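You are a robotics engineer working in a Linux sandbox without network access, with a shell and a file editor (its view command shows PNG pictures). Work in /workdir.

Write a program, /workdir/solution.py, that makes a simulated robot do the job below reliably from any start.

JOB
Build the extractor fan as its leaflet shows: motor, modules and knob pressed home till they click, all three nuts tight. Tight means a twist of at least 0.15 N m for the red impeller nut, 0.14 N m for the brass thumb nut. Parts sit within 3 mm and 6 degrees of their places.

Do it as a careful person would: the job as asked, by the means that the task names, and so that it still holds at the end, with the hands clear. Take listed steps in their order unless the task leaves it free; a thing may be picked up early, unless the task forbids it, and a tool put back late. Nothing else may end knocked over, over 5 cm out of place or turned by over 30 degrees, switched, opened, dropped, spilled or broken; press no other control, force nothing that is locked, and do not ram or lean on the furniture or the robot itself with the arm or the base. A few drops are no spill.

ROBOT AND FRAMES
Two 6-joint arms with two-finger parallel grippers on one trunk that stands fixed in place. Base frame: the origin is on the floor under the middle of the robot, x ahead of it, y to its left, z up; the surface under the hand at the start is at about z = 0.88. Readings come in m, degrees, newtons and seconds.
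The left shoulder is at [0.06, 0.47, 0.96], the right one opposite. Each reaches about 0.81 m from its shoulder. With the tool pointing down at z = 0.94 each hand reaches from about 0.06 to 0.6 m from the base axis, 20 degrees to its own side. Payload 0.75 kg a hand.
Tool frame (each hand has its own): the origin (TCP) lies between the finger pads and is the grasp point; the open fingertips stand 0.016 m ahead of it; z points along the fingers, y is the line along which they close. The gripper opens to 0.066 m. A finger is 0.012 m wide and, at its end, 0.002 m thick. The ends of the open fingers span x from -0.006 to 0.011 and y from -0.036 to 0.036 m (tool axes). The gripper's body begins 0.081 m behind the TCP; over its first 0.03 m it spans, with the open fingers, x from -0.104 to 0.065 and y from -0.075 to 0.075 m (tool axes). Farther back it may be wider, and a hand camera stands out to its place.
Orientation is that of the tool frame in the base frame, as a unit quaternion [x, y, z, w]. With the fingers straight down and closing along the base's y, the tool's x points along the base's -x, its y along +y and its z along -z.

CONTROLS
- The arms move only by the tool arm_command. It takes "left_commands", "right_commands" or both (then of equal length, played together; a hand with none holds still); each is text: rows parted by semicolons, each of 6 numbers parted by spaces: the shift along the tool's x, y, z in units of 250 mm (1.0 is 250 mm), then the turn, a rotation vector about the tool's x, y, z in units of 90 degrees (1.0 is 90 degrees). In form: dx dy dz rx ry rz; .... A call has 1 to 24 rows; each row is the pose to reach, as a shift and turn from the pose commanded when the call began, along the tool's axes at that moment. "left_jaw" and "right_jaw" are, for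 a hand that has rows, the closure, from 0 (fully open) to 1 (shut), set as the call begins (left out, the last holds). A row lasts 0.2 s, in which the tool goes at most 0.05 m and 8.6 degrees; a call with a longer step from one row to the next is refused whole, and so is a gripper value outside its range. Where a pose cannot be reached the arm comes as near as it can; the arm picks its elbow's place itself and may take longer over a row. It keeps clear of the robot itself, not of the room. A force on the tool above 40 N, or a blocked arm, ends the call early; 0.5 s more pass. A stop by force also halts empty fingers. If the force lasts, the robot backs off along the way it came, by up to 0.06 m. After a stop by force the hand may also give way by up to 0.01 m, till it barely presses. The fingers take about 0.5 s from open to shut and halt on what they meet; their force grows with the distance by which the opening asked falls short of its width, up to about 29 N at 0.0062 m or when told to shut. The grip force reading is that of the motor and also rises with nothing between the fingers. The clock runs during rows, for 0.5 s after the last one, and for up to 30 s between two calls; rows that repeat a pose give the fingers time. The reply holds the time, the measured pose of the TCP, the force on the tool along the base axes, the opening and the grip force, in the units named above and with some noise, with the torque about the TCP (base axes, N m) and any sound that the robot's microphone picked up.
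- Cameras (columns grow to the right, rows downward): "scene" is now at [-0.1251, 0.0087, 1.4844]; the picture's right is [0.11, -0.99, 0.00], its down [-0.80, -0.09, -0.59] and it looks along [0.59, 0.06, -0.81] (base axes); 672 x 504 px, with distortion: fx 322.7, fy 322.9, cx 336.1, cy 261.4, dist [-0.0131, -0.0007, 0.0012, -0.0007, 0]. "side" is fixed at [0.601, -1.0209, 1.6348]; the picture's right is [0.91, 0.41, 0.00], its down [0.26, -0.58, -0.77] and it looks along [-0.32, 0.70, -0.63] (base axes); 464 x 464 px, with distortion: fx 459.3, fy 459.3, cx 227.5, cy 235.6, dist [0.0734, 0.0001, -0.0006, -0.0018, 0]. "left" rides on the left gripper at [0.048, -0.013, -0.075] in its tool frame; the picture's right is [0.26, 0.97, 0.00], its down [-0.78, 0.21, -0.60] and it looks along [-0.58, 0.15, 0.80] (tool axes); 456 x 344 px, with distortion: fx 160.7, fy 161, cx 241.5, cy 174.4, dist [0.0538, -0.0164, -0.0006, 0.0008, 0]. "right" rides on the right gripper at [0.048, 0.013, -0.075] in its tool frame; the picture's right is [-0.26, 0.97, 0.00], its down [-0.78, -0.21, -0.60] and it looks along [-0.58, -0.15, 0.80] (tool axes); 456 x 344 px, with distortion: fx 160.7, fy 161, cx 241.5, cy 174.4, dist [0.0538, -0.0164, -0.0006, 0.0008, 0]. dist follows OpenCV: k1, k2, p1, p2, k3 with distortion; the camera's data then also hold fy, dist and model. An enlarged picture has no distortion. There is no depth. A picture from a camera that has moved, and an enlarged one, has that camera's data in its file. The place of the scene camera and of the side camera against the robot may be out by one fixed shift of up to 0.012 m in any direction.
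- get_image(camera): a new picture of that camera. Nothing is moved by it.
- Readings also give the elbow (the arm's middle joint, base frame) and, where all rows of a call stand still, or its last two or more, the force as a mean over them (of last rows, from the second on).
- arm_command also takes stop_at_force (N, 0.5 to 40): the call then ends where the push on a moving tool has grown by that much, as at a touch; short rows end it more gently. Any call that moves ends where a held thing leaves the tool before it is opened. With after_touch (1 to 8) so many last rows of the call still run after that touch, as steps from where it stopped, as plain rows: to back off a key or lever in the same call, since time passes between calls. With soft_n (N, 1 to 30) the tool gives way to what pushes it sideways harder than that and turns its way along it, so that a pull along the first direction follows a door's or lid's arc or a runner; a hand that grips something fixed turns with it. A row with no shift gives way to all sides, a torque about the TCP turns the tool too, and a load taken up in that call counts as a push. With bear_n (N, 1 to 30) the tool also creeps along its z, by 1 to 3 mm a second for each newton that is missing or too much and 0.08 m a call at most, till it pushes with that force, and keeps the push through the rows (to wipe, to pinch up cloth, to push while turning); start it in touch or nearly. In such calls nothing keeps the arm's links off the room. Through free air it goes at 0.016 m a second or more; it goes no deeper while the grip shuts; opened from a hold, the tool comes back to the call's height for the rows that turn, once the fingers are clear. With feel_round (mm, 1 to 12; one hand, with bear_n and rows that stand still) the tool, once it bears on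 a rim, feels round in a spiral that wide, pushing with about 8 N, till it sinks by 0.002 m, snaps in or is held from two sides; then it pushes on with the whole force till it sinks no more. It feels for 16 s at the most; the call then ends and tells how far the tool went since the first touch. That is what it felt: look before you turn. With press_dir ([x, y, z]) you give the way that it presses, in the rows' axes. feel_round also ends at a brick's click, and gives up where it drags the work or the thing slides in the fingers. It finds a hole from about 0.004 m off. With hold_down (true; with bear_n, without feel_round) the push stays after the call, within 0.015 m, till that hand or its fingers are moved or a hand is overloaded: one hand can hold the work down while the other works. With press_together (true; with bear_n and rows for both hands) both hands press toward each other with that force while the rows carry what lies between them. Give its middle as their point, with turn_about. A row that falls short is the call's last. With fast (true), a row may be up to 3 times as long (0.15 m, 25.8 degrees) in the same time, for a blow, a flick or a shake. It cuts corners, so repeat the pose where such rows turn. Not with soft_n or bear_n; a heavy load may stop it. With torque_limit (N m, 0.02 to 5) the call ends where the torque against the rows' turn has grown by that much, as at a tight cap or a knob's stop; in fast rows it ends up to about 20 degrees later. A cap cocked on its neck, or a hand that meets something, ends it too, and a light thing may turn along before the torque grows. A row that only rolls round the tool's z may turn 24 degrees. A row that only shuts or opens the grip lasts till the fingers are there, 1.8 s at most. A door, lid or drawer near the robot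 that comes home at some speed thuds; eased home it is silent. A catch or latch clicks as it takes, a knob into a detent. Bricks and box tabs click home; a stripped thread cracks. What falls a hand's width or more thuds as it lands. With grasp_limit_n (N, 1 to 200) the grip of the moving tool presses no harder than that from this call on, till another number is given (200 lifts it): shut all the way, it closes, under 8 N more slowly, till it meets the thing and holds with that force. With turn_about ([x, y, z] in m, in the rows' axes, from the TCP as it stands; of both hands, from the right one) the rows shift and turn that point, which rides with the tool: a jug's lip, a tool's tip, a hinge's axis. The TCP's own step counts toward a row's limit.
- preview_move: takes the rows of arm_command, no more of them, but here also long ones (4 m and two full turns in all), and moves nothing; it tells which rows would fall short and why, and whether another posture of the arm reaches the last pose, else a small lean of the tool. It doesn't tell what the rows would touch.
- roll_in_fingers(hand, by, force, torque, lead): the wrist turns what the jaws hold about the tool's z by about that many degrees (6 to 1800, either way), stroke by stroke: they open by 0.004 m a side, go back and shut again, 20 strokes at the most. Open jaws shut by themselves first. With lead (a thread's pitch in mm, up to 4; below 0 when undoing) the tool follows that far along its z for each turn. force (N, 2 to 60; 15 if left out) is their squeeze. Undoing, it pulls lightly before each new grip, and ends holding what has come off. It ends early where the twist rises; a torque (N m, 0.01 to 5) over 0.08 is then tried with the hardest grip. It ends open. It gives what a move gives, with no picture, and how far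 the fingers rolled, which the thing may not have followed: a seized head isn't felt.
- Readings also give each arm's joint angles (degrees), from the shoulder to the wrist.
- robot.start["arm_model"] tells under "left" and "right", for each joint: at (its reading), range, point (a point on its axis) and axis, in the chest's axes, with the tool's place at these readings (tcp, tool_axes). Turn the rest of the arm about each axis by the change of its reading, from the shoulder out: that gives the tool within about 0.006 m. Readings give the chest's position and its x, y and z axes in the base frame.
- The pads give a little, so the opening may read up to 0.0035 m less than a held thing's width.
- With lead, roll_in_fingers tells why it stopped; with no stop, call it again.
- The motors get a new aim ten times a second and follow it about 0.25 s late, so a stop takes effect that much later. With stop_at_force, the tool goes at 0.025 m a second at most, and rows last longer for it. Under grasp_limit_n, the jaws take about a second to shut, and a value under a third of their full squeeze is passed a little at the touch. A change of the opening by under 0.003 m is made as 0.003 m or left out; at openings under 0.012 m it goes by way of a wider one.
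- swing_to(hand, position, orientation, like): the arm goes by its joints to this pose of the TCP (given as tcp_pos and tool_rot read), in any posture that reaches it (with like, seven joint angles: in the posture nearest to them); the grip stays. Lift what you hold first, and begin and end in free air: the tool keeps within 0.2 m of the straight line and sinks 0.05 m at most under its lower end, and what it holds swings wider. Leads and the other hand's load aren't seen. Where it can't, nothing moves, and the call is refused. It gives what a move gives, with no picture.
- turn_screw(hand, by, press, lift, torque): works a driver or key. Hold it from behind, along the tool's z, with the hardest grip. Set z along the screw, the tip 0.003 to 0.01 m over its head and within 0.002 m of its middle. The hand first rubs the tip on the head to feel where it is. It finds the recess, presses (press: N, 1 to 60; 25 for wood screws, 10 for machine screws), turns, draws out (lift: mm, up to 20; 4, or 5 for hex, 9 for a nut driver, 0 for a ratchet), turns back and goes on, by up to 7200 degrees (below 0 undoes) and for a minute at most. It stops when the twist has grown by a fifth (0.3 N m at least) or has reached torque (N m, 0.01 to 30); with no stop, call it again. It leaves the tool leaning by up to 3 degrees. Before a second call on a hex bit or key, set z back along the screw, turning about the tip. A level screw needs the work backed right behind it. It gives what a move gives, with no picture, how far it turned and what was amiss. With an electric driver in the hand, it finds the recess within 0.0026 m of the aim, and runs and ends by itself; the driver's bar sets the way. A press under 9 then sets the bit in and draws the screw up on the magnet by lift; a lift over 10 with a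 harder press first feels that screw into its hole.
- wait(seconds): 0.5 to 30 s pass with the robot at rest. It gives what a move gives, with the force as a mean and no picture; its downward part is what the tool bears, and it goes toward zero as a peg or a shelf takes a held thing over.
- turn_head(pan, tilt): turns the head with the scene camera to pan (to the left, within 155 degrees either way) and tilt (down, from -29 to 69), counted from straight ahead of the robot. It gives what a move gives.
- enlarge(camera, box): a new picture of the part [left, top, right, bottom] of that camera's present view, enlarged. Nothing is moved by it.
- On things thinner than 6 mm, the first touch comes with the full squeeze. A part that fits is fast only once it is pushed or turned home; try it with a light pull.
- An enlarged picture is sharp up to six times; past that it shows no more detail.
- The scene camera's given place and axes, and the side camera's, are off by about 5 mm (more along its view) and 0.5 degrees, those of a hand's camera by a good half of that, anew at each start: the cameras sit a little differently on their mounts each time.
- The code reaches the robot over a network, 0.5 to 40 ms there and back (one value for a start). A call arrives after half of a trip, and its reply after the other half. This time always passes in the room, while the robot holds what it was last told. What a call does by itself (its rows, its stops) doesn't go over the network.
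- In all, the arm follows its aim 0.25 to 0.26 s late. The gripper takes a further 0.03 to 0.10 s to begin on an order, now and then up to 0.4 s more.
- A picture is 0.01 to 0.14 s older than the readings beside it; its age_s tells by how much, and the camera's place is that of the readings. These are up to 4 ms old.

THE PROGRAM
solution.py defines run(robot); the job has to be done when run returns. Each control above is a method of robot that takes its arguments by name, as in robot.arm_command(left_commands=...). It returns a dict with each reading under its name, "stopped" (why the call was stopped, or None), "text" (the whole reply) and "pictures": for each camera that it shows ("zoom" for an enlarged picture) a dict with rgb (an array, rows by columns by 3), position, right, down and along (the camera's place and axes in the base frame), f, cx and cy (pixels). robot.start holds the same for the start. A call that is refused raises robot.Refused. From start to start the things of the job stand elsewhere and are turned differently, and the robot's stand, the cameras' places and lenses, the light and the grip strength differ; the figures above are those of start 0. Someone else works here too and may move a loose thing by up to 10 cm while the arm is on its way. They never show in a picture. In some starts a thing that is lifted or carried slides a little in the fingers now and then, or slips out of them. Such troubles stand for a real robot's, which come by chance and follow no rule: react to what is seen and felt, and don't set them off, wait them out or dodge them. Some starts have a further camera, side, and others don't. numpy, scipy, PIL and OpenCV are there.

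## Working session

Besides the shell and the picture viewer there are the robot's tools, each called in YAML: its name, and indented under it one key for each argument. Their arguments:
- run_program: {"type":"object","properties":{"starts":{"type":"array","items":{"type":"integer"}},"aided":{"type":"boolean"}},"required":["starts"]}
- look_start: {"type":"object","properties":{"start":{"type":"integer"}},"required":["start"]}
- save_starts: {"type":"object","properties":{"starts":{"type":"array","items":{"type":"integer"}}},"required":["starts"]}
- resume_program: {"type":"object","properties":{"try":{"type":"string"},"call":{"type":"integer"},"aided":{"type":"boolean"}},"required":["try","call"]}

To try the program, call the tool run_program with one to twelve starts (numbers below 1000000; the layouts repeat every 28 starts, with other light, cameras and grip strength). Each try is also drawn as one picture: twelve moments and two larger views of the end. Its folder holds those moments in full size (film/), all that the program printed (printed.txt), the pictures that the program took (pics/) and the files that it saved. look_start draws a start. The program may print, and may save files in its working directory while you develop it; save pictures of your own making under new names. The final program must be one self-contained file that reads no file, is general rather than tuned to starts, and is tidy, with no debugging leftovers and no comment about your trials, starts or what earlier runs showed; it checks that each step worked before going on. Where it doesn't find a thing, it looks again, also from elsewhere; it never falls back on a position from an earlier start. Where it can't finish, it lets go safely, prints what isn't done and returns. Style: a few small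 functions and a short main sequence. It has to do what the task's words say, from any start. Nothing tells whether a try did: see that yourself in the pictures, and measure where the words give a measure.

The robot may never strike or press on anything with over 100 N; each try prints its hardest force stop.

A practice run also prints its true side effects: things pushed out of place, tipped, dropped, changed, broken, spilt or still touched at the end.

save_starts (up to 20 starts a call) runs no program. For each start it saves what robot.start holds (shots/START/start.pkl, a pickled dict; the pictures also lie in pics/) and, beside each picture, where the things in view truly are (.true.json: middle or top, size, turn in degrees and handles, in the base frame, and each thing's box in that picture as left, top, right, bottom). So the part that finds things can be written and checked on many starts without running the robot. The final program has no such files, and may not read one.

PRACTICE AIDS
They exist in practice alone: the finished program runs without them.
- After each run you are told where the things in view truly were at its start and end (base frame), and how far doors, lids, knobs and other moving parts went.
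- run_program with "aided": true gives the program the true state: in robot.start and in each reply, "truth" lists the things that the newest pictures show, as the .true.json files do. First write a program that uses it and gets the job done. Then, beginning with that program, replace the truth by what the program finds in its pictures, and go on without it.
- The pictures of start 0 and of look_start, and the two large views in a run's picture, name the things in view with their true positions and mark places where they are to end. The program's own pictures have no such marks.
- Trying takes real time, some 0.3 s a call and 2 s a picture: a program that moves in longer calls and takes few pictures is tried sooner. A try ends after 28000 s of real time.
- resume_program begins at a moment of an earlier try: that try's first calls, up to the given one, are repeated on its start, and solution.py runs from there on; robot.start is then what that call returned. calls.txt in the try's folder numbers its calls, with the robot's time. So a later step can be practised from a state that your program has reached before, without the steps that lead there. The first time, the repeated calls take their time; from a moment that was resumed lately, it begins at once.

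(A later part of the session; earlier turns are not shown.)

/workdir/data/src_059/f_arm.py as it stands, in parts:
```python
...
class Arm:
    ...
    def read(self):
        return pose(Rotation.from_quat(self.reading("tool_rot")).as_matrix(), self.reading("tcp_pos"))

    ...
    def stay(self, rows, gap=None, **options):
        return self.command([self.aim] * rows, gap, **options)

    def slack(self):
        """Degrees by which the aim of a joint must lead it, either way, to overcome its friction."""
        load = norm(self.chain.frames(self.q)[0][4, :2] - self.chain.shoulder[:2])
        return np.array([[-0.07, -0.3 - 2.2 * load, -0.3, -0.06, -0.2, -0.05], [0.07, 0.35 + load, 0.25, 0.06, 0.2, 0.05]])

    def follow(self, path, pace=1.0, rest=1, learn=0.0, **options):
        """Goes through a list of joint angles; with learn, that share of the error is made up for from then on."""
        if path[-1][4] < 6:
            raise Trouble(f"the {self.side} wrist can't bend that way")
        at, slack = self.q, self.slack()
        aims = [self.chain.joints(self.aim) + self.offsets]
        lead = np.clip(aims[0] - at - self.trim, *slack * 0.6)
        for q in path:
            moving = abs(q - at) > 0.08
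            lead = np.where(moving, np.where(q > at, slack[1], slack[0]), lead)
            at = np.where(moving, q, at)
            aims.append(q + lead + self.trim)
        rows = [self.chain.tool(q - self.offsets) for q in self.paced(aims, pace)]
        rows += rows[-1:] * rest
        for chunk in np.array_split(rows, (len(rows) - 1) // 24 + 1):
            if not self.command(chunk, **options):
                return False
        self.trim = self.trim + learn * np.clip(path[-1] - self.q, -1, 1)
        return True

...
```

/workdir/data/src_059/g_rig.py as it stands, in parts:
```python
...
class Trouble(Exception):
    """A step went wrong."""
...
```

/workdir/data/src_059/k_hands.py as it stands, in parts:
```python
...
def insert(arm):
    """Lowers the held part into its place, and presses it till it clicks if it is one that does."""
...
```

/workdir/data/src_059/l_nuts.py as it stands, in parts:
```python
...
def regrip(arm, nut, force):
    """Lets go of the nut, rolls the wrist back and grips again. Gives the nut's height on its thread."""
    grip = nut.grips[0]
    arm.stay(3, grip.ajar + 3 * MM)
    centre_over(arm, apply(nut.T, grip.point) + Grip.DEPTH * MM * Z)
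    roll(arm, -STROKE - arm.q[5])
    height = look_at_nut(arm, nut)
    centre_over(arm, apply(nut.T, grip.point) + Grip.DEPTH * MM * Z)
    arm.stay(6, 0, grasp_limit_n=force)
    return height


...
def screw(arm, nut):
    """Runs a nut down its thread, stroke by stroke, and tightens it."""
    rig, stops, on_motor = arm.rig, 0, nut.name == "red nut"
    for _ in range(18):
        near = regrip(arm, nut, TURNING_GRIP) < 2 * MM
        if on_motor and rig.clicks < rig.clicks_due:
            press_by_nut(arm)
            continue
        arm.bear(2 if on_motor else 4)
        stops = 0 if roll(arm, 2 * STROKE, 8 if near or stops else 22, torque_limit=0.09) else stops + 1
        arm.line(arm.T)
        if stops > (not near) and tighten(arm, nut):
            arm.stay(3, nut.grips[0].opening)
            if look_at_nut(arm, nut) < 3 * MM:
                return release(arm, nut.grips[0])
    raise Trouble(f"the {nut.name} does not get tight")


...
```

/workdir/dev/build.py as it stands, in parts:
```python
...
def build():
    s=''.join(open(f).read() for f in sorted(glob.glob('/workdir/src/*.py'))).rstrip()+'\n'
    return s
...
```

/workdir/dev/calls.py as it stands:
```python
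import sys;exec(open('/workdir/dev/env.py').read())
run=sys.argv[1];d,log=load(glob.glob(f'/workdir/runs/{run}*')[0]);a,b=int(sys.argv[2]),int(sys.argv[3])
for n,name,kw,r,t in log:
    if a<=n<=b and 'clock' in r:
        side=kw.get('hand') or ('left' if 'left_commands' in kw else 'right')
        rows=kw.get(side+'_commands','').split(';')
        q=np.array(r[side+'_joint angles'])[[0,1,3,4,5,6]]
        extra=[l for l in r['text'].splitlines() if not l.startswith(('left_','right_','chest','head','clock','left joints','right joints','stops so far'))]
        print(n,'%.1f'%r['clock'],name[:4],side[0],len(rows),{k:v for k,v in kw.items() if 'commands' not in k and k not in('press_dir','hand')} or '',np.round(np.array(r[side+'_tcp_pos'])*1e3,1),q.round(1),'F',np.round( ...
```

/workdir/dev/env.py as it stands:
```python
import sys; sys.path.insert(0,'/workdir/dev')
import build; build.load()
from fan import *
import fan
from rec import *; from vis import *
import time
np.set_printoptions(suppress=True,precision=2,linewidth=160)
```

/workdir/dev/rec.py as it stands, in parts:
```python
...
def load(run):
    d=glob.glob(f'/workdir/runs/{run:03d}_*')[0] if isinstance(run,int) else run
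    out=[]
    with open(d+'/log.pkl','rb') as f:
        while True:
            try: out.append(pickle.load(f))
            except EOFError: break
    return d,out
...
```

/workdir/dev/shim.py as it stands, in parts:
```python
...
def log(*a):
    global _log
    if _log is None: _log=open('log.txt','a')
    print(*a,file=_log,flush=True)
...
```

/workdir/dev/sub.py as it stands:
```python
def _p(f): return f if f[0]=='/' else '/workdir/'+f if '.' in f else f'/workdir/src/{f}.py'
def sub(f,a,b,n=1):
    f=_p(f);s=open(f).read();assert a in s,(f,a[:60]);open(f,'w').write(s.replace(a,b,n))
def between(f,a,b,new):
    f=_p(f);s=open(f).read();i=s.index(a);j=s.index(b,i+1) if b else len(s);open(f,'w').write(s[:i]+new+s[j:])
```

```bash
cd /workdir && python - <<'E'
exec(open('/workdir/dev/sub.py').read())
sub('l_nuts','''    grip = nut.grips[0]
    arm.stay(3, grip.ajar + 3 * MM)''','''    grip = nut.grips[0]
    if arm.gap < grip.width - 4.5 * MM:
        raise Trouble(f"the {nut.name} has slipped out of the fingers")
    arm.stay(3, grip.ajar + 3 * MM)''')
E
grep -vE "^   (housing|rec)" runs/059_start120/log.txt | awk '/^#1[6-9][0-9] |^#20[0-9] /' | cut -c1-130 | head -30; python dev/calls.py 059_start120 171 174 | cut -c1-150;python dev/calls.py 059_start120 185 196 | cut -c1-150
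```

```text
#160 163 look_in_hand 0.64 n=422 gap 43.2 [-0.9  0.   1.2] mm [-0.2 -0.1 -0. ] deg
#161 163 place_seen 0.70 [ 1.8 -0.3 47.4] mm [ 0.4 -1.4 -0. ] deg
#165 168 look_in_hand 0.66 n=420 gap 43.2 [-0.9  0.   1.2] mm [-0.2 -0.1 -0. ] deg
#166 168 place_seen 0.62 [-0.4 -0.1 16.5] mm [-0.1  0.4 -0. ] deg
#173   > ['stopped in row 4 (right hand): the force on the tool passed its limit at 40 N (the readings are from after the']
#173 179 press 1 ((11, 16, 20),) at [455.  -22.  922.1] F [-14. -18.  -7.] clicks 0
#174 179 look_in_hand 0.65 n=422 gap 43.2 [-0.9  0.   1.3] mm [-0.1 -0.1  0. ] deg
#175 179 place_seen 0.60 [ 0.3 -1.1  4.9] mm [ 0.2  0.  -0. ] deg
#175 179 height_above [ 0.5 -1.   4.9]
#177 180 look_in_hand 0.66 n=423 gap 43.2 [-0.9  0.   1.3] mm [-0.1  0.   0. ] deg
#178 180 place_seen 0.58 [-0.4 -1.3 11.5] mm [-0.   0.1 -0. ] deg
#180 182 look_in_hand 0.68 n=424 gap 43.2 [-1.   0.1  1.3] mm [-0.1  0.1 -0. ] deg
#181 182 place_seen 0.61 [-0.1 -1.  14.1] mm [ 0.1 -0.   0. ] deg
#182 183 dip_in [0. 0.]
#186   > ['stopped in row 2 (right hand): the force on the tool passed its limit at 40 N (the readings are from after the']
#186 188 press 1 ((11, 16, 20),) at [455.2 -21.8 921. ] F [-16. -19.  -6.] clicks 0
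#187 188 look_in_hand 0.67 n=418 gap 43.2 [-0.9  0.   1.3] mm [-0.1 -0.2  0. ] deg
#188 188 place_seen 0.57 [ 0.2 -0.6  4. ] mm [-0.1  1.  -0. ] deg
#188 188 height_above [ 0.3 -0.5  4. ]
#188 188 enter 
#193   > ['stopped in row 3 (right hand): the force on the tool passed its limit at 40 N (the readings are from after the']
#194   > ['stopped in row 5 (right hand): the force on the tool passed its limit at 50 N (the readings are from after the']
#194 197 press 1 () at [454.2 -22.6 921. ] F [-16. -19.  -7.] clicks 0
#207   > ['heard: snap']
#207 212 press 1 () at [458.7 -20.7 933.4] F [ -9. -10.  15.] clicks 1
#208 213 insert clicks 1
#208 213 build_on DONE motor real 449 cpu 42
171 176.1 arm_ r 4  [459.1 -24.7 919.9] [  50.5   46.6   45.1   -7.5   77.1 -157.7] F [-4. -5. 20.] M [0.21 0.49 0.04] g42.8 
172 177.6 arm_ r 5  [459.1 -25.1 919.7] [  50.5   46.6   45.1   -7.5   77.2 -157.7] F [-0. -1. 27.] M [0.22 0.58 0.06] g42.8 
173 178.8 arm_ r 5  [458.8 -25.  920.7] [  50.6   46.7   44.8   -7.4   77.7 -157.7] F [-14. -18.  -7.] M [ 0.28 -0.22  0.04] g43.2 ['stopped in row 4 
185 187.4 arm_ r 5  [459.4 -25.  918.6] [  50.4   47.5   43.4   -7.1   78.7 -157.9] F [ 9. 10. 31.] M [-0.32  0.82 -0.04] g42.8 
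186 188.3 arm_ r 5  [458.9 -25.  919.7] [  50.4   47.6   43.1   -7.    79.1 -157.9] F [-16. -19.  -6.] M [ 0.34 -0.25  0.03] g43.2 ['stopped in row 2 
189 190.1 arm_ r 4  [459.1 -24.9 918.9] [  50.4   47.3   43.8   -7.    78.3 -157.9] F [14. 17. 30.] M [-0.77  1.08 -0.11] g42.8 
190 191.6 arm_ r 5  [458.9 -25.  919. ] [  50.4   47.3   43.8   -7.    78.4 -158. ] F [ 6.  8. 24.] M [-0.29  0.53 -0.02] g42.8 
191 193.2 arm_ r 5  [458.7 -25.3 918.9] [  50.4   47.3   43.8   -6.9   78.5 -158. ] F [-12. -14.  21.] M [-0.04  0.3  -0.01] g42.8 
192 194.7 arm_ r 5  [458.5 -25.8 918.4] [  50.3   47.3   43.8   -6.8   78.7 -158.1] F [-11. -14.  25.] M [-0.23  0.33  0.03] g42.8 
193 195.7 arm_ r 6  [457.9 -25.8 919.6] [  50.4   47.4   43.4   -6.8   79.2 -158.1] F [-17. -20.  -7.] M [ 0.3  -0.22  0.04] g43.2 ['stopped in row 3 
194 197.1 arm_ r 6  [457.9 -25.8 919.7] [  50.4   47.1   44.1   -7.    78.6 -158.1] F [-16. -19.  -7.] M [ 0.28 -0.24  0.04] g43.2 ['stopped in row 5 
195 198.1 arm_ r 2  [457.9 -25.9 919.9] [  50.4   47.1   44.    -7.    78.6 -158.1] F [-6. -8. -2.] M [ 0.07  0.02 -0.03] g43.2 
196 199.4 arm_ r 3 {'right_jaw': 0.2272727272727274} [459.  -25.  921.2] [  50.4   47.    44.    -6.9   78.3 -158.1] F [ 7. 10.  6.] M [-0.44  0.33 -0
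```

```bash
cd /workdir && grep -vE "^   (housing|rec)" runs/059_start122/log.txt | grep -B8 -A8 "^#758  " | cut -c1-130; python dev/calls.py 059_start122 753 759 | cut -c1-170; python dev/calls.py 059_start137 902 912 | cut -c1-150
```

```text
#745 966 look_from_above right at [ 287 -176  895] q [ 38.  -2. 111.  21.  66.  37.]
#746 966 inspect brass nut [ 291 -175  897] up [-0.15 -0.21  0.97] v0.0 m0 [0.49 0.55]
#746 966 plan brass nut: right lean 34 h 8 q [44. 21. 93. 13. 83. 14.] stop [245.5 142.2 888.5]
#746 966 plan brass nut: right lean 34 h 8 q [44. 21. 93. 13. 83. 14.] stop [245.5 142.2 888.5]
#748 971 look_at r brass nut 0.69 c0.70 n=109 at [ 290.8 -175.6  898.2] up [-0.02 -0.09  1.  ]
   settle [-0.7  0.6  0.5] in 1
#750 974 look_at r brass nut 0.79 c0.54 n=115 at [ 290.7 -176.3  897.5] up [-0.    0.01  1.  ]
   settle [3.9 3.4 8.4] in 7
#758   > ['stopped in row 1 (right hand): the force on the tool passed its limit at 40 N (the readings are from after the']
#758 982 TROUBLE take_hold the fingers missed the brass nut 0.79
PRINT the fingers missed the brass nut; trying again
#765 991 look_from_above right at [ 290 -176  897] q [ 67.  -1. 111. -21.  67.  -8.]
#766 991 inspect brass nut [ 279 -175  896] up [-0.   -0.01  1.  ] v0.0 m0 [0.63 0.62]
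#766 991 plan brass nut: right lean 40 h 8 q [ 33.  17. 107.  38.  76.  52.] stop [245.5 163.2 888.5]
#766 991 plan brass nut: right lean 40 h 8 q [ 33.  17. 107.  38.  76.  52.] stop [245.5 163.2 888.5]
#768 999 look_at r brass nut 0.76 c0.40 n=145 at [ 282.8 -175.3  898.3] up [0.01 0.01 1.  ]
   settle [-0.2 -0.8 -1.2] in 1
753 977.8 arm_ r 3  [ 307.9 -179.1  909.7] [ 46.1  31.   80.    6.7 100.6  15.7] F [11.  2. 23.] M [ 1.88 -0.06 -0.11] g38.0 
754 978.5 arm_ r 1  [ 307.5 -179.2  910.5] [ 46.2  31.2  79.7   6.7 101.2  16.1] F [-11. -21.  13.] M [ 2.18 -0.47 -0.04] g38.0 
755 979.6 arm_ r 3  [ 308.  -177.8  909.1] [46.2 30.9 80.2  6.8 99.9 15.9] F [13.  3. 26.] M [ 2.14 -0.03 -0.17] g38.0 
756 980.4 arm_ r 1  [ 306.2 -178.   910.9] [ 46.3  30.9  80.    6.8 100.8  17.5] F [ -9. -18.  15.] M [ 2.18 -0.32 -0.2 ] g38.0 
757 981.5 arm_ r 3  [ 306.4 -177.2  909.4] [46.3 30.6 80.6  6.9 99.6 17.3] F [14.  5. 28.] M [ 2.46 -0.01 -0.45] g38.0 
758 982.3 arm_ r 5 {'grasp_limit_n': 200, 'right_jaw': 1.0} [ 305.1 -175.8  909.6] [46.4 30.6 80.6  7.4 99.6 17.8] F [3. 3. 1.] M [-0.14  0.19  0.05] g13.9 ['stopped in r
759 983.6 arm_ l 3 {'left_jaw': 0.09848484848484862} [ 150.8  381.6 1176.8] [ 38.3 -44.1 102.8   4.  111.    0.4] F [2. 1. 3.] M [ 0.06  0.14 -0.09] g59.4 
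902 1149.2 arm_ r 8 {'right_jaw': 0.0} [ 205.1 -500.4  968.3] [ -8.  -52.3 147.9  -3.   69.8  -5.1] F [-4.  3.  8.] M [ 0.08  0.36 -0.01] g65.9 
904 1160.4 arm_ r 14 {'right_jaw': 0.48484848484848486} [ 209.2 -497.7  981.5] [ -4.  -49.9 144.3  -5.2  73.2 -94.3] F [-8. -1. -7.] M [0.04 0.02 0.  
905 1163.5 arm_ r 13 {'right_jaw': 0.48484848484848486} [ 216.6 -495.7  938.1] [  -1.1  -45.1  150.8   -7.3   63.1 -166. ] F [-2. -1.  8.] M [ 0.11  0
907 1165.2 arm_ r 23  [ 216.  -494.6  927.9] [  -6.8  -44.1  152.2   -1.9   60.7 -175.3] F [-1.  2.  8.] M [-0.09  0.2   0.01] g33.9 ['right hand out 
908 1166.0 arm_ r 21  [ 216.  -494.7  927.3] [  -6.9  -44.   152.3   -1.9   60.6 -175.4] F [-1.  3.  9.] M [-0.04  0.4   0.01] g33.9 ['right hand out 
909 1166.7 arm_ r 23  [ 216.1 -494.4  925.8] [  -6.8  -43.9  152.5   -1.9   60.2 -175.1] F [-3. -2.  9.] M [0.01 0.39 0.01] g33.9 ['right hand out of 
910 1172.1 arm_ r 24  [ 216.9 -494.7  924. ] [  -7.7  -43.1  152.5   -1.2   59.8 -116.4] F [-3.  2.  4.] M [-0.04  0.18  0.04] g33.9 
911 1177.4 arm_ r 24  [ 216.  -495.7  923. ] [ -8.7 -42.9 152.5  -0.6  60.  -57.6] F [0. 1. 7.] M [-0.03  0.33  0.07] g33.9 
912 1182.7 arm_ r 24  [ 215.3 -496.2  922.8] [ -9.8 -42.8 152.6   0.2  60.1   1.9] F [-4. -2.  4.] M [0.08 0.12 0.04] g33.9 
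```

```bash
cd /workdir && python - <<'E'
exec(open('/workdir/dev/sub.py').read())
sub('f_arm','''        at, slack = self.q, self.slack()
        aims = [self''','''        at, slack, path = self.q, self.slack(), np.array(path, float)
        path[:, 5] = np.unwrap([at[5], *path[:, 5]], period=360)[1:].clip(-171, 171)
        aims = [self''')
E
cat > dev/t_pops.py <<'E'
import glob,pickle,numpy as np,sys
sys.path.insert(0,'/workdir/dev')
import rec
for d in sorted(glob.glob('/workdir/runs/0*_start*')):
    if d.split('/')[-1][:3]<sys.argv[1]:continue
    try: _,log=rec.load(d)
    except Exception as e: continue
    st=[i for i,l in enumerate(log) if l[2] and l[2].get('grasp_limit_n')==9]
    if not st: continue
    r=log[st[0]][3];s='left' if 'left_commands' in log[st[0]][2] else 'right'
    if r[s+'_finger_gap']<.0217: continue
    out=[]
    for i,(n,nm,k,r,t) in enumerate(log):
        if i and 'pop' in ' '.join(l for l in r['text'].splitlines() if l.startswith('heard')):
            strokes=sum(1 for l in log[st[0]:i+1] if l[2].get('grasp_limit_n')==20)
            rows=len(k.get(s+'_commands','').split(';'))
            out.append('#%d s%d r%d %s q5 %.0f'%(n,strokes,rows,{a[:6]:b for a,b in k.items() if 'commands' not in a},r[s+'_joint angles'][6]))
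    print(d.split('/')[-1],s[0],np.round(log[st[0]][3][s+'_joint angles'])[[3,4,5]],' | '.join(out))
E
python dev/t_pops.py 044 | cut -c1-200
```

```text
044_start1 r [89.  2. 78.] #255 s3 r14 {'torque': 0.09} q5 151
044_start11 r [60. -1. 88.] #284 s3 r14 {'torque': 0.09} q5 150
044_start2 l [50. -1. 90.] #309 s2 r14 {'torque': 0.09} q5 -151
044_start30 l [50. -1. 90.] #293 s2 r14 {'torque': 0.09} q5 -150
044_start37 r [63. -1. 87.] #279 s2 r14 {'torque': 0.09} q5 149 | #305 s4 r14 {'torque': 0.09} q5 149
044_start39 r [61. -1. 88.] #241 s0 r6 {} q5 7 | #294 s3 r14 {'torque': 0.09} q5 149
044_start9 r [62. -1. 87.] #254 s2 r14 {'torque': 0.09} q5 149
045_start14 r [59. -1. 87.] 
045_start18 r [69.  2. 85.] 
045_start19 r [68. -4. 86.] #236 s1 r14 {'torque': 0.09} q5 153
045_start69 r [61.  1. 88.] #277 s1 r14 {'torque': 0.09} q5 150 | #324 s5 r14 {'torque': 0.09} q5 151
048_start21 r [62.  1. 89.] #300 s2 r14 {'torque': 0.09} q5 151
048_start22 r [77.  1. 81.] #286 s1 r14 {'torque': 0.09} q5 149
048_start23 r [67.  5. 88.] 
048_start24 r [60.  2. 85.] 
048_start25 r [63. -4. 87.] #232 s0 r16 {'torque': 0.1} q5 128
048_start26 r [48. -1. 96.] #325 s1 r14 {'torque': 0.09} q5 150
048_start27 r [68. -3. 83.] #273 s1 r14 {'torque': 0.09} q5 149
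048_start44 l [45.  3. 94.] #435 s2 r14 {'torque': 0.09} q5 -152
051_start71 r [63. -0. 87.] 
051_start73 r [46. -1. 98.] #305 s1 r14 {'torque': 0.09} q5 154
051_start77 r [61. -0. 89.] 
051_start78 r [78.  1. 80.] #301 s3 r14 {'torque': 0.09} q5 148
051_start81 r [63. -4. 87.] #261 s3 r14 {'torque': 0.09} q5 146 | #273 s4 r14 {'torque': 0.09} q5 147
051_start86 l [50. -1. 90.] #353 s3 r14 {'torque': 0.09} q5 -150
051_start88 r [60. -3. 90.] 
054_start101 r [55. -2. 92.] 
054_start104 r [62.  7. 89.] 
054_start84 r [59. -1. 88.] 
054_start85 r [90.  2. 78.] #277 s3 r14 {'torque': 0.09} q5 151
054_start87 r [68.  5. 84.] 
054_start89 l [64.  2. 86.] 
054_start90 r [64.  0. 87.] 
054_start91 l [55. -3. 91.] 
054_start94 r [60. -6. 88.] #267 s1 r14 {'torque': 0.09} q5 147
054_start97 r [62.  1. 88.] #290 s3 r14 {'torque': 0.09} q5 151
059_start114 l [50. -1. 90.] #310 s3 r14 {'torque': 0.09} q5 -150
059_start120 r [64. -3. 86.] 
059_start121 r [62. -1. 88.] #292 s1 r14 {'torque': 0.09} q5 149 | #429 s8 r14 {'torque': 0.09} q5 150
059_start122 l [65.  4. 84.] 
059_start123 r [55. -1. 90.] 
059_start124 r [60. -3. 87.] 
059_start125 r [65.  1. 86.] #347 s1 r14 {'torque': 0.09} q5 151
059_start127 r [63.  0. 87.] #323 s3 r14 {'torque': 0.09} q5 147
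059_start128 l [51.  3. 93.] 
059_start129 r [48. -1. 96.] 
059_start134 r [77.  0. 81.] #294 s4 r14 {'torque': 0.09} q5 149
059_start137 r [64. -4. 87.] #282 s4 r14 {'torque': 0.09} q5 146
```

```bash
cd /workdir && python - <<'E'
exec(open('/workdir/dev/sub.py').read())
sub('l_nuts','8 if near or stops else 22','8 if on_motor or near or stops else 22')
E
cat dev/build.py; python -c "exec(open('/workdir/dev/env.py').read());print('ok')"; cat solution.py
```

```text
import glob,sys
def build():
    s=''.join(open(f).read() for f in sorted(glob.glob('/workdir/src/*.py'))).rstrip()+'\n'
    return s
def load():
    import types,os
    path='/workdir/dev/fan.py'; s=build()
    if not os.path.exists(path) or open(path).read()!=s: open(path,'w').write(s)
if __name__=='__main__': load()
ok
exec(open('/workdir/dev/env.py').read())
import shim
def run(robot): shim.whole(robot)
```

```bash
cd /workdir && sed -n '280,284p' runs/059_start137/calls.txt | cut -c1-200; grep -c "pop" runs/059_start137/calls.txt; sed -n '283p' runs/059_start137/calls.txt | rev | cut -c1-200 | rev; ls runs/059_start137/pics | sed -n '20,24p'
```

```text
280 302.4 s arm_command
281 303.5 s arm_command
282 307.2 s arm_command
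283 308.2 s arm_command
284 309.5 s arm_command
0
009_zoom.png
012_zoom.json
012_zoom.png
013_left.json
013_left.pngbash: rev: command not found
bash: rev: command not found
```

```bash
cd /workdir && python -c "
import sys;sys.path.insert(0,'dev');import build;open('solution.py','w').write(build.build())" && wc solution.py && grep -nE "open\(|pickle|glob|import " solution.py
```

```text
  2315  14466 109397 solution.py
1:from contextlib import suppress
2:from copy import copy
3:from functools import cache
4:from itertools import compress
6:import cv2
7:import numpy as np
8:from scipy import ndimage
9:from scipy.spatial.transform import Rotation
```

run_program:
  starts: [140,146]

```text
start 140: the program ran to its end; ended at 1141 s after 858 calls; force stops 0; side effects: none; picture: runs/060_start140/film.png
truly, at the start (base frame, m): fan housing middle [0.332, 0.02, 0.934], turned -90.0 degrees; grey duct ring middle [0.377, -0.155, 0.913], turned -90.0 degrees; black impeller middle [0.384, -0.284, 0.903], turned -90.0 degrees; fan cover middle [0.388, 0.356, 0.922], turned -144.0 degrees; fan motor middle [0.27, -0.125, 0.92], turned -90.0 degrees; red impeller nut middle [0.227, -0.271, 0.897], turned 6.0 degrees; blue timer module middle [0.387, 0.155, 0.931], turned -90.0 degrees; green humidity module middle [0.223, 0.236, 0.898], turned 152.0 degrees; yellow capacitor middle [0.425, 0.004, 0.899], turned 10.0 degrees; brass thumb nut middle [0.268, -0.197, 0.895], turned -107.0 degrees; brass thumb nut middle [0.224, -0.036, 0.895], turned 62.0 degrees; blue timer knob middle [0.303, -0.245, 0.896], turned -35.0 degrees; fan parts board middle [0.332, 0.01, 0.884], turned -90.0 degrees; tooth mug middle [0.494, 0.165, 0.928], turned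 0.0 degrees; toothbrush middle [0.471, -0.035, 0.888], turned -92.0 degrees; toothbrush middle [0.504, -0.025, 0.888], turned -88.0 degrees
truly, at the end (base frame, m): fan housing middle [0.318, -0.031, 0.934], turned -59.0 degrees; grey duct ring middle [0.304, -0.008, 0.917], turned 2.0 degrees; black impeller middle [0.303, -0.009, 0.931], turned 19.0 degrees; fan cover middle [0.318, -0.032, 0.948], turned -59.0 degrees; fan motor middle [0.304, -0.008, 0.924], turned -58.0 degrees; red impeller nut middle [0.304, -0.008, 0.953], turned -157.0 degrees; blue timer module middle [0.346, -0.084, 0.935], turned -58.0 degrees; green humidity module middle [0.376, -0.051, 0.915], turned 121.0 degrees; yellow capacitor middle [0.31, -0.103, 0.914], turned -59.0 degrees; brass thumb nut middle [0.236, 0.008, 0.974], turned -64.0 degrees; brass thumb nut middle [0.399, -0.07, 0.974], turned 125.0 degrees; blue timer knob middle [0.346, -0.085, 0.977], turned -63.0 degrees; fan leaflet middle [0.334, -0.605, 1.013], turned -90.0 degrees; spectacles middle [0.479, -0.345, 0.901], turned -90.0 degrees
truly, parts that move: ultraviolet steriliser start button slides from 0 (shut) to 3 (open) mm: -0 at the start, -0 to -0 on the way, -0 at the end; ultrasonic cleaner start button slides from 0 (shut) to 3 (open) mm: -0 at the start, -0 to -0 on the way, -0 at the end; counter top left drawer slides from 0 (shut) to 391 (open) mm: 0 at the start, 0 to 0 on the way, 0 at the end; sensor soap dispenser power button slides from 0 (shut) to 3 (open) mm: -0 at the start, -0 to -0 on the way, -0 at the end
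The fan is built.

start 146: the program ran to its end; ended at 1220 s after 880 calls; force stops 0; side effects: none; picture: runs/060_start146/film.png
truly, at the start (base frame, m): fan housing middle [0.432, -0.03, 0.934], turned -90.0 degrees; grey duct ring middle [0.477, -0.205, 0.913], turned -90.0 degrees; black impeller middle [0.484, -0.334, 0.903], turned -90.0 degrees; fan cover middle [0.444, 0.297, 0.922], turned -110.0 degrees; fan motor middle [0.318, -0.177, 0.911], turned 131.0 degrees; red impeller nut middle [0.373, -0.255, 0.897], turned 24.0 degrees; blue timer module middle [0.487, 0.105, 0.931], turned -90.0 degrees; green humidity module middle [0.438, 0.129, 0.898], turned 57.0 degrees; yellow capacitor middle [0.532, 0.068, 0.899], turned 11.0 degrees; brass thumb nut middle [0.393, -0.325, 0.895], turned 99.0 degrees; brass thumb nut middle [0.328, -0.087, 0.895], turned 162.0 degrees; blue timer knob middle [0.312, -0.313, 0.887], turned -21.0 degrees; fan parts board middle [0.432, -0.04, 0.884], turned -90.0 degrees; tooth mug middle [0.594, 0.115, 0.928], turned 0.0 degrees; toothbrush middle [0.571, -0.085, 0.888], turned -92.0 degrees; toothbrush middle [0.604, -0.075, 0.888], turned -88.0 degrees
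truly, at the end (base frame, m): fan housing middle [0.432, -0.161, 0.934], turned -92.0 degrees; grey duct ring middle [0.432, -0.134, 0.917], turned -30.0 degrees; black impeller middle [0.433, -0.134, 0.931], turned -29.0 degrees; fan cover middle [0.432, -0.161, 0.948], turned -93.0 degrees; fan motor middle [0.433, -0.134, 0.924], turned 149.0 degrees; red impeller nut middle [0.433, -0.134, 0.953], turned -18.0 degrees; blue timer module middle [0.428, -0.221, 0.935], turned -92.0 degrees; green humidity module middle [0.47, -0.21, 0.915], turned -93.0 degrees; yellow capacitor middle [0.387, -0.217, 0.915], turned -122.0 degrees; brass thumb nut middle [0.385, -0.084, 0.974], turned 122.0 degrees; brass thumb nut middle [0.479, -0.238, 0.974], turned -178.0 degrees; blue timer knob middle [0.427, -0.221, 0.976], turned 8.0 degrees; fan leaflet middle [0.417, -0.67, 1.013], turned -90.0 degrees
truly, parts that move: ultraviolet steriliser start button slides from 0 (shut) to 3 (open) mm: -0 at the start, -0 to -0 on the way, -0 at the end; ultrasonic cleaner start button slides from 0 (shut) to 3 (open) mm: -0 at the start, -0 to -0 on the way, -0 at the end; counter top left drawer slides from 0 (shut) to 391 (open) mm: 0 at the start, 0 to 0 on the way, 0 at the end; sensor soap dispenser power button slides from 0 (shut) to 3 (open) mm: -0 at the start, -0 to -0 on the way, -0 at the end; washing machine start button slides from 0 (shut) to 3 (open) mm: -0 at the start, -0 to -0 on the way, -0 at the end
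The fan is built.
```

```bash
cd /workdir && cp solution.py data/solution_060.py && cat > dev/t_tight.py <<'E'
import glob,re,numpy as np,sys
sys.path.insert(0,'/workdir/dev')
import rec
for d in sorted(glob.glob('/workdir/runs/0*_start*')):
    if d.split('/')[-1][:3] not in sys.argv[1:]:continue
    try: _,log=rec.load(d)
    except Exception as e: continue
    fr={'left':[],'right':[]}
    for n,nm,k,r,t in log[1:]:
        if k.get('torque_limit')==0.09 and not r['stopped']:
            s='left' if 'left_commands' in k else 'right';fr[s].append(r[s+'_moment'][2])
    out=[]
    txt=re.sub(r'\n ([-0-9])',r' \1',open(d+'/log.txt').read())
    for m in re.finditer(r'tighten (\w+) \[([^\]]*)\]',txt):
        v=(np.array(m[2].split(),float)*100).round().astype(int);out.append(m[1][0]+' '+' '.join(map(str,v[-6:])))
    print(d.split('/')[-1][9:],[(s[0],int(100*np.median(v))) for s,v in fr.items() if v],' | '.join(out))
E
python dev/t_tight.py 051 054 059 | cut -c1-170
```

```text
71 [('r', 3)] T 34 32 27 | F 31 30 5 18 11 4 | F 32 11 20 10 17 11 | T 1 25 20 20 24 28 | T 16 22 21 24 28 32
73 [('r', 5)] T 27 36 47
76 [] 
77 [('r', 3)] T 24 38 27 | T 30 31 16 22 26 | T 14 7 20 25 28 32
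78 [('r', 4)] T 20 28 24 35 | T 31 24 11 27 | F 31 29 11 21 6 10 | T 17 20 22 27 33 40
81 [('r', 2)] T 34 24 27 | F 17 26 8 19 26 11 | T 10 33 32 28 | T 9 22 36 31 15 24
86 [('l', 4), ('r', 5)] T -2 16 31 34 27 | T 21 20 19 23 29 33 | T 1 20 21 29 35 46
88 [('r', 5)] T 11 27 27 32 | T 37 18 24 8 25 | T 13 22 22 22 27 31
101 [('r', 4)] T 23 28 10 32
104 [('r', 3)] T 20 30 19 27 31 | T 24 34 12 16 16 25 | T 29 16 18 24 18 25
84 [('r', 4)] T 18 12 21 35 41 31 | T 19 10 28 39 33
85 [('r', 5)] T 36 31 26 | T 25 23 22 34 | T 26 41 40
87 [('r', 5)] T 24 40 22 29 | T 33 17 19 20 25 30 | T 7 13 35 27 22 26
89 [('l', 6), ('r', 4)] T 12 24 31 25 | T 9 31 26 15 21 23 | T 21 33 26 14 26
90 [('r', 6)] T 17 20 30 32 38
91 [('l', 6), ('r', 4)] T 21 38 32 44 | T 15 13 34 20 22 23 | T 33 34 28
94 [('r', 3)] T 18 20 41 34 35 | T 30 34 17 27 | T 9 28 33 34
97 [('r', 3)] T 28 32 21 25 | T 32 45 | T 43
114 [('l', 2), ('r', 6)] T 32 33 39 | T 3 24 20 22 27 27 | T 16 36 39 25
120 [('r', 2)] T 33 28 26 | T 29 45 | T 25 21 11 33 42
121 [('r', 5)] T 31 36 43 | T 32 38 34 | T 12 37 43
122 [('l', 3), ('r', 7)] T 21 34 39 38 | T 25 6 15 24 32 | F 4 18 7 22 11 29 | T 17 31 18 28 29
123 [('r', 5)] T 25 32 32 | T 5 15 25 24 25 | T 25 20 21 25 32
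124 [('r', 4)] T 21 20 26 32 34 | F 36 34 13 21 12 9 | T 24 37 35 | T 17 11 19 18 23 27
125 [('l', 3), ('r', 4)] T 29 33 25 | T 22 29 24 12 23 | T 24 12 17 19 25 29
127 [('r', 3)] T 22 10 18 37 34 26 | T 10 29 37 32 | T 10 20 33 46
128 [('l', 5), ('r', 4)] T 22 35 34 36 | T 29 13 16 26 24 | T 17 5 24 24 20 28
129 [('r', 5)] T 26 16 6 24 30 | T 1 15 17 24 24 26 | T 5 18 24 25 28
134 [('r', 5)] T 33 25 10 29 | T 33 29 18 15 35 | T 37 37 29
137 [('r', 2)] T 18 20 29 35 38 | T 3 35 47 | T 4 18 29 23 19 25
```

```bash
cd /workdir && ls && ls runs | tail -20 && wc -l src/*.py solution.py && cmp solution.py data/solution_060.py && echo same
```

```text
data
dev
mont.py
pics
runs
shots
solution.py
src
start0
054_start94
054_start97
055_start90
056_start90
057_start84
058_start84
059_start114
059_start120
059_start121
059_start122
059_start123
059_start124
059_start125
059_start127
059_start128
059_start129
059_start134
059_start137
060_start140
060_start146
    77 src/a_geom.py
   154 src/b_shape.py
   259 src/c_parts.py
   220 src/d_view.py
    68 src/e_kin.py
   164 src/f_arm.py
   112 src/g_rig.py
   157 src/h_room.py
   245 src/i_plan.py
   323 src/j_find.py
   259 src/k_hands.py
   124 src/l_nuts.py
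   153 src/m_job.py
  2315 solution.py
  4630 total
same
```

```bash
cd /workdir && cat src/m_job.py && cat dev/whole.py && cat dev/tro.sh
```

```text
# ---------------------------------------------------------------- the job

MISHAPS = (Trouble, ValueError)  # a fit or a choice with nothing to go by ends in a ValueError


def get_ready(rig):
    """Finds the board and the housing, calibrates both arms and finds the parts."""
    for arm in rig.arms:
        if rig.board is None:
            arm.follow([folded(arm)])
    park(rig)
    find_board(rig)
    find_housing(rig)
    for arm in rig.arms:
        if not arm.calibrated:
            calibrate(arm)
    park(rig)
    find_board(rig)
    survey(rig)
    seek(rig, rig.parts)


def shift_part(arm, part, grip, tool, place):
    pick(arm, part, grip, tool)
    set_down(arm, place)


def secure(rig):
    """Takes what might roll off the board away from its edge."""
    survey(rig)
    for part in rig.parts:
        if part.T is not None and may_roll_off(rig, part, part.T):
            inspect(rig, part)
            move = plan_move(rig, part, part.centre, 0.04)
            if move:
                shift_part(*move)


def make_way(rig, part):
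    """Moves a neighbour aside, drags the part and slides the housing, as far as the part or its place is hard to reach."""
    aside = None if part.mounted else plan_aside(rig, part)
    if aside:
        shift_part(*aside)
    for _ in range(3):
        move = None if part.mounted else plan_drag(rig, part)
        if move is None:
            break
        drag(*move)
        survey(rig)
        track_down(rig, part)
    for _ in range(5):
        move = plan_slide(rig, part)
        if move is None:
            break
        arm, grip, goal, in_way = move
        aside = next(filter(None, (plan_move(rig, other, goal[:3, 3], 0.125 + other.radius) for other in in_way)), None)
        if aside:
            shift_part(*aside)
        else:
            slide(arm, grip, goal)


def fetch(rig, part):
    """Gets a part into a hand that can put it home, if need be by way of stopovers. Gives that arm."""
    for _ in range(5):
        move = plan(rig, part)
        if move is None:
            break
        arm, grip, tool, stopover = move
        pick(arm, part, grip, tool)
        if stopover is None:
            return arm
        set_down(arm, stopover)
    raise Trouble(f"there is no way to bring the {part.name} home")


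def mount(rig, part):
    """Finds a part and brings it home, from wherever it is."""
    track_down(rig, part)
    if part.mounted and not part.fixing:
        return
    make_way(rig, part)
    arm = approach(rig, part, part.grips[:1]) if part.mounted else fetch(rig, part)
    if part.fixing == "thread":
        if arm.held:
            start_thread(arm)
        return screw(arm, part)
    insert(arm)
    if not part.fixing:
        inspect(rig, part)
    if not (part.mounted or rig.clicks > rig.clicks_due):
        raise Trouble(f"the {part.name} does not go home")


def build_on(rig, part):
    """Adds a part to the fan, once all that came before it sits fast."""
    if not (part.fixing == "click" and rig.clicks > rig.clicks_due):
        survey(rig)
        if part.name != "red nut":
            reseat(rig)
        mount(rig, part)
    part.T, part.mounted, part.done = rig.housing.T @ part.home, True, True
    if part is rig.cover:
        rig.close_housing()


def let_go(arm):
    """Frees the hand: what it holds is left where it has clicked in, or else set down on the board."""
    rig, part = arm.rig, arm.held
    if part and arm.gap < arm.grip.width / 4:
        part.T, arm.held = None, None
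    elif part and rig.clicks > rig.clicks_due:
        release(arm, arm.grip)
        part.mounted = True
    elif part:
        part.T, terrain = arm.T @ arm.load, Terrain(rig)
        places = stopovers(rig, part, terrain)
        cost = grip_costs(arm, part, arm.grip, places, terrain)[0] + 5 * norm(places[:, :2, 3] - part.T[:2, 3], axis=1)
        set_down(arm, places[cost.argmin()] if np.isfinite(cost).any() else arm.taken_from)
    else:
        arm.stay(3, arm.gap + 7 * MM)


def persist(rig, step, *arguments, tries=10):
    """Does a step; after each mishap it frees the hands and starts that step anew."""
    for left in reversed(range(tries)):
        try:
            return step(rig, *arguments)
        except MISHAPS as trouble:
            print(f"{trouble}; trying again" if left else trouble)
            for arm in rig.arms:
                for k in range(4):
                    with suppress(*MISHAPS):
                        if arm.held or k == 0:
                            let_go(arm)
            if not left or any(arm.held for arm in rig.arms):
                raise


def run(robot):
    rig = Rig(robot)
    try:
        persist(rig, get_ready, tries=3)
        with suppress(*MISHAPS):
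            persist(rig, secure, tries=3)
        for part in rig.parts:
            persist(rig, build_on, part)
        persist(rig, reseat, tries=2)
        print("The fan is built.")
    except MISHAPS:
        print("Not done:", ", ".join(part.name for part in rig.parts if not part.done) or "a part has come loose")
    with suppress(*MISHAPS):
        persist(rig, park, tries=3)
exec(open('/workdir/dev/env.py').read())
import shim
def run(robot): shim.whole(robot)
# tro.sh RUN : troubles and odd events of each start
for d in /workdir/runs/$1_*; do echo "== ${d##*_} $(grep DONE $d/log.txt | tail -1 | cut -c1-60)"; grep -E "TROUBLE|  >|Traceback|has_moved" $d/log.txt | grep -v "torque grew" | grep -v "\['heard: snap'\]" | sed 's/; the commanded pose.*//' | cut -c1-130; done
```

```bash
cd /workdir && cp dev/whole.py solution.py && df -h . | tail -1
```

```text
/dev/vda        252G   11G   71G  14% /
```

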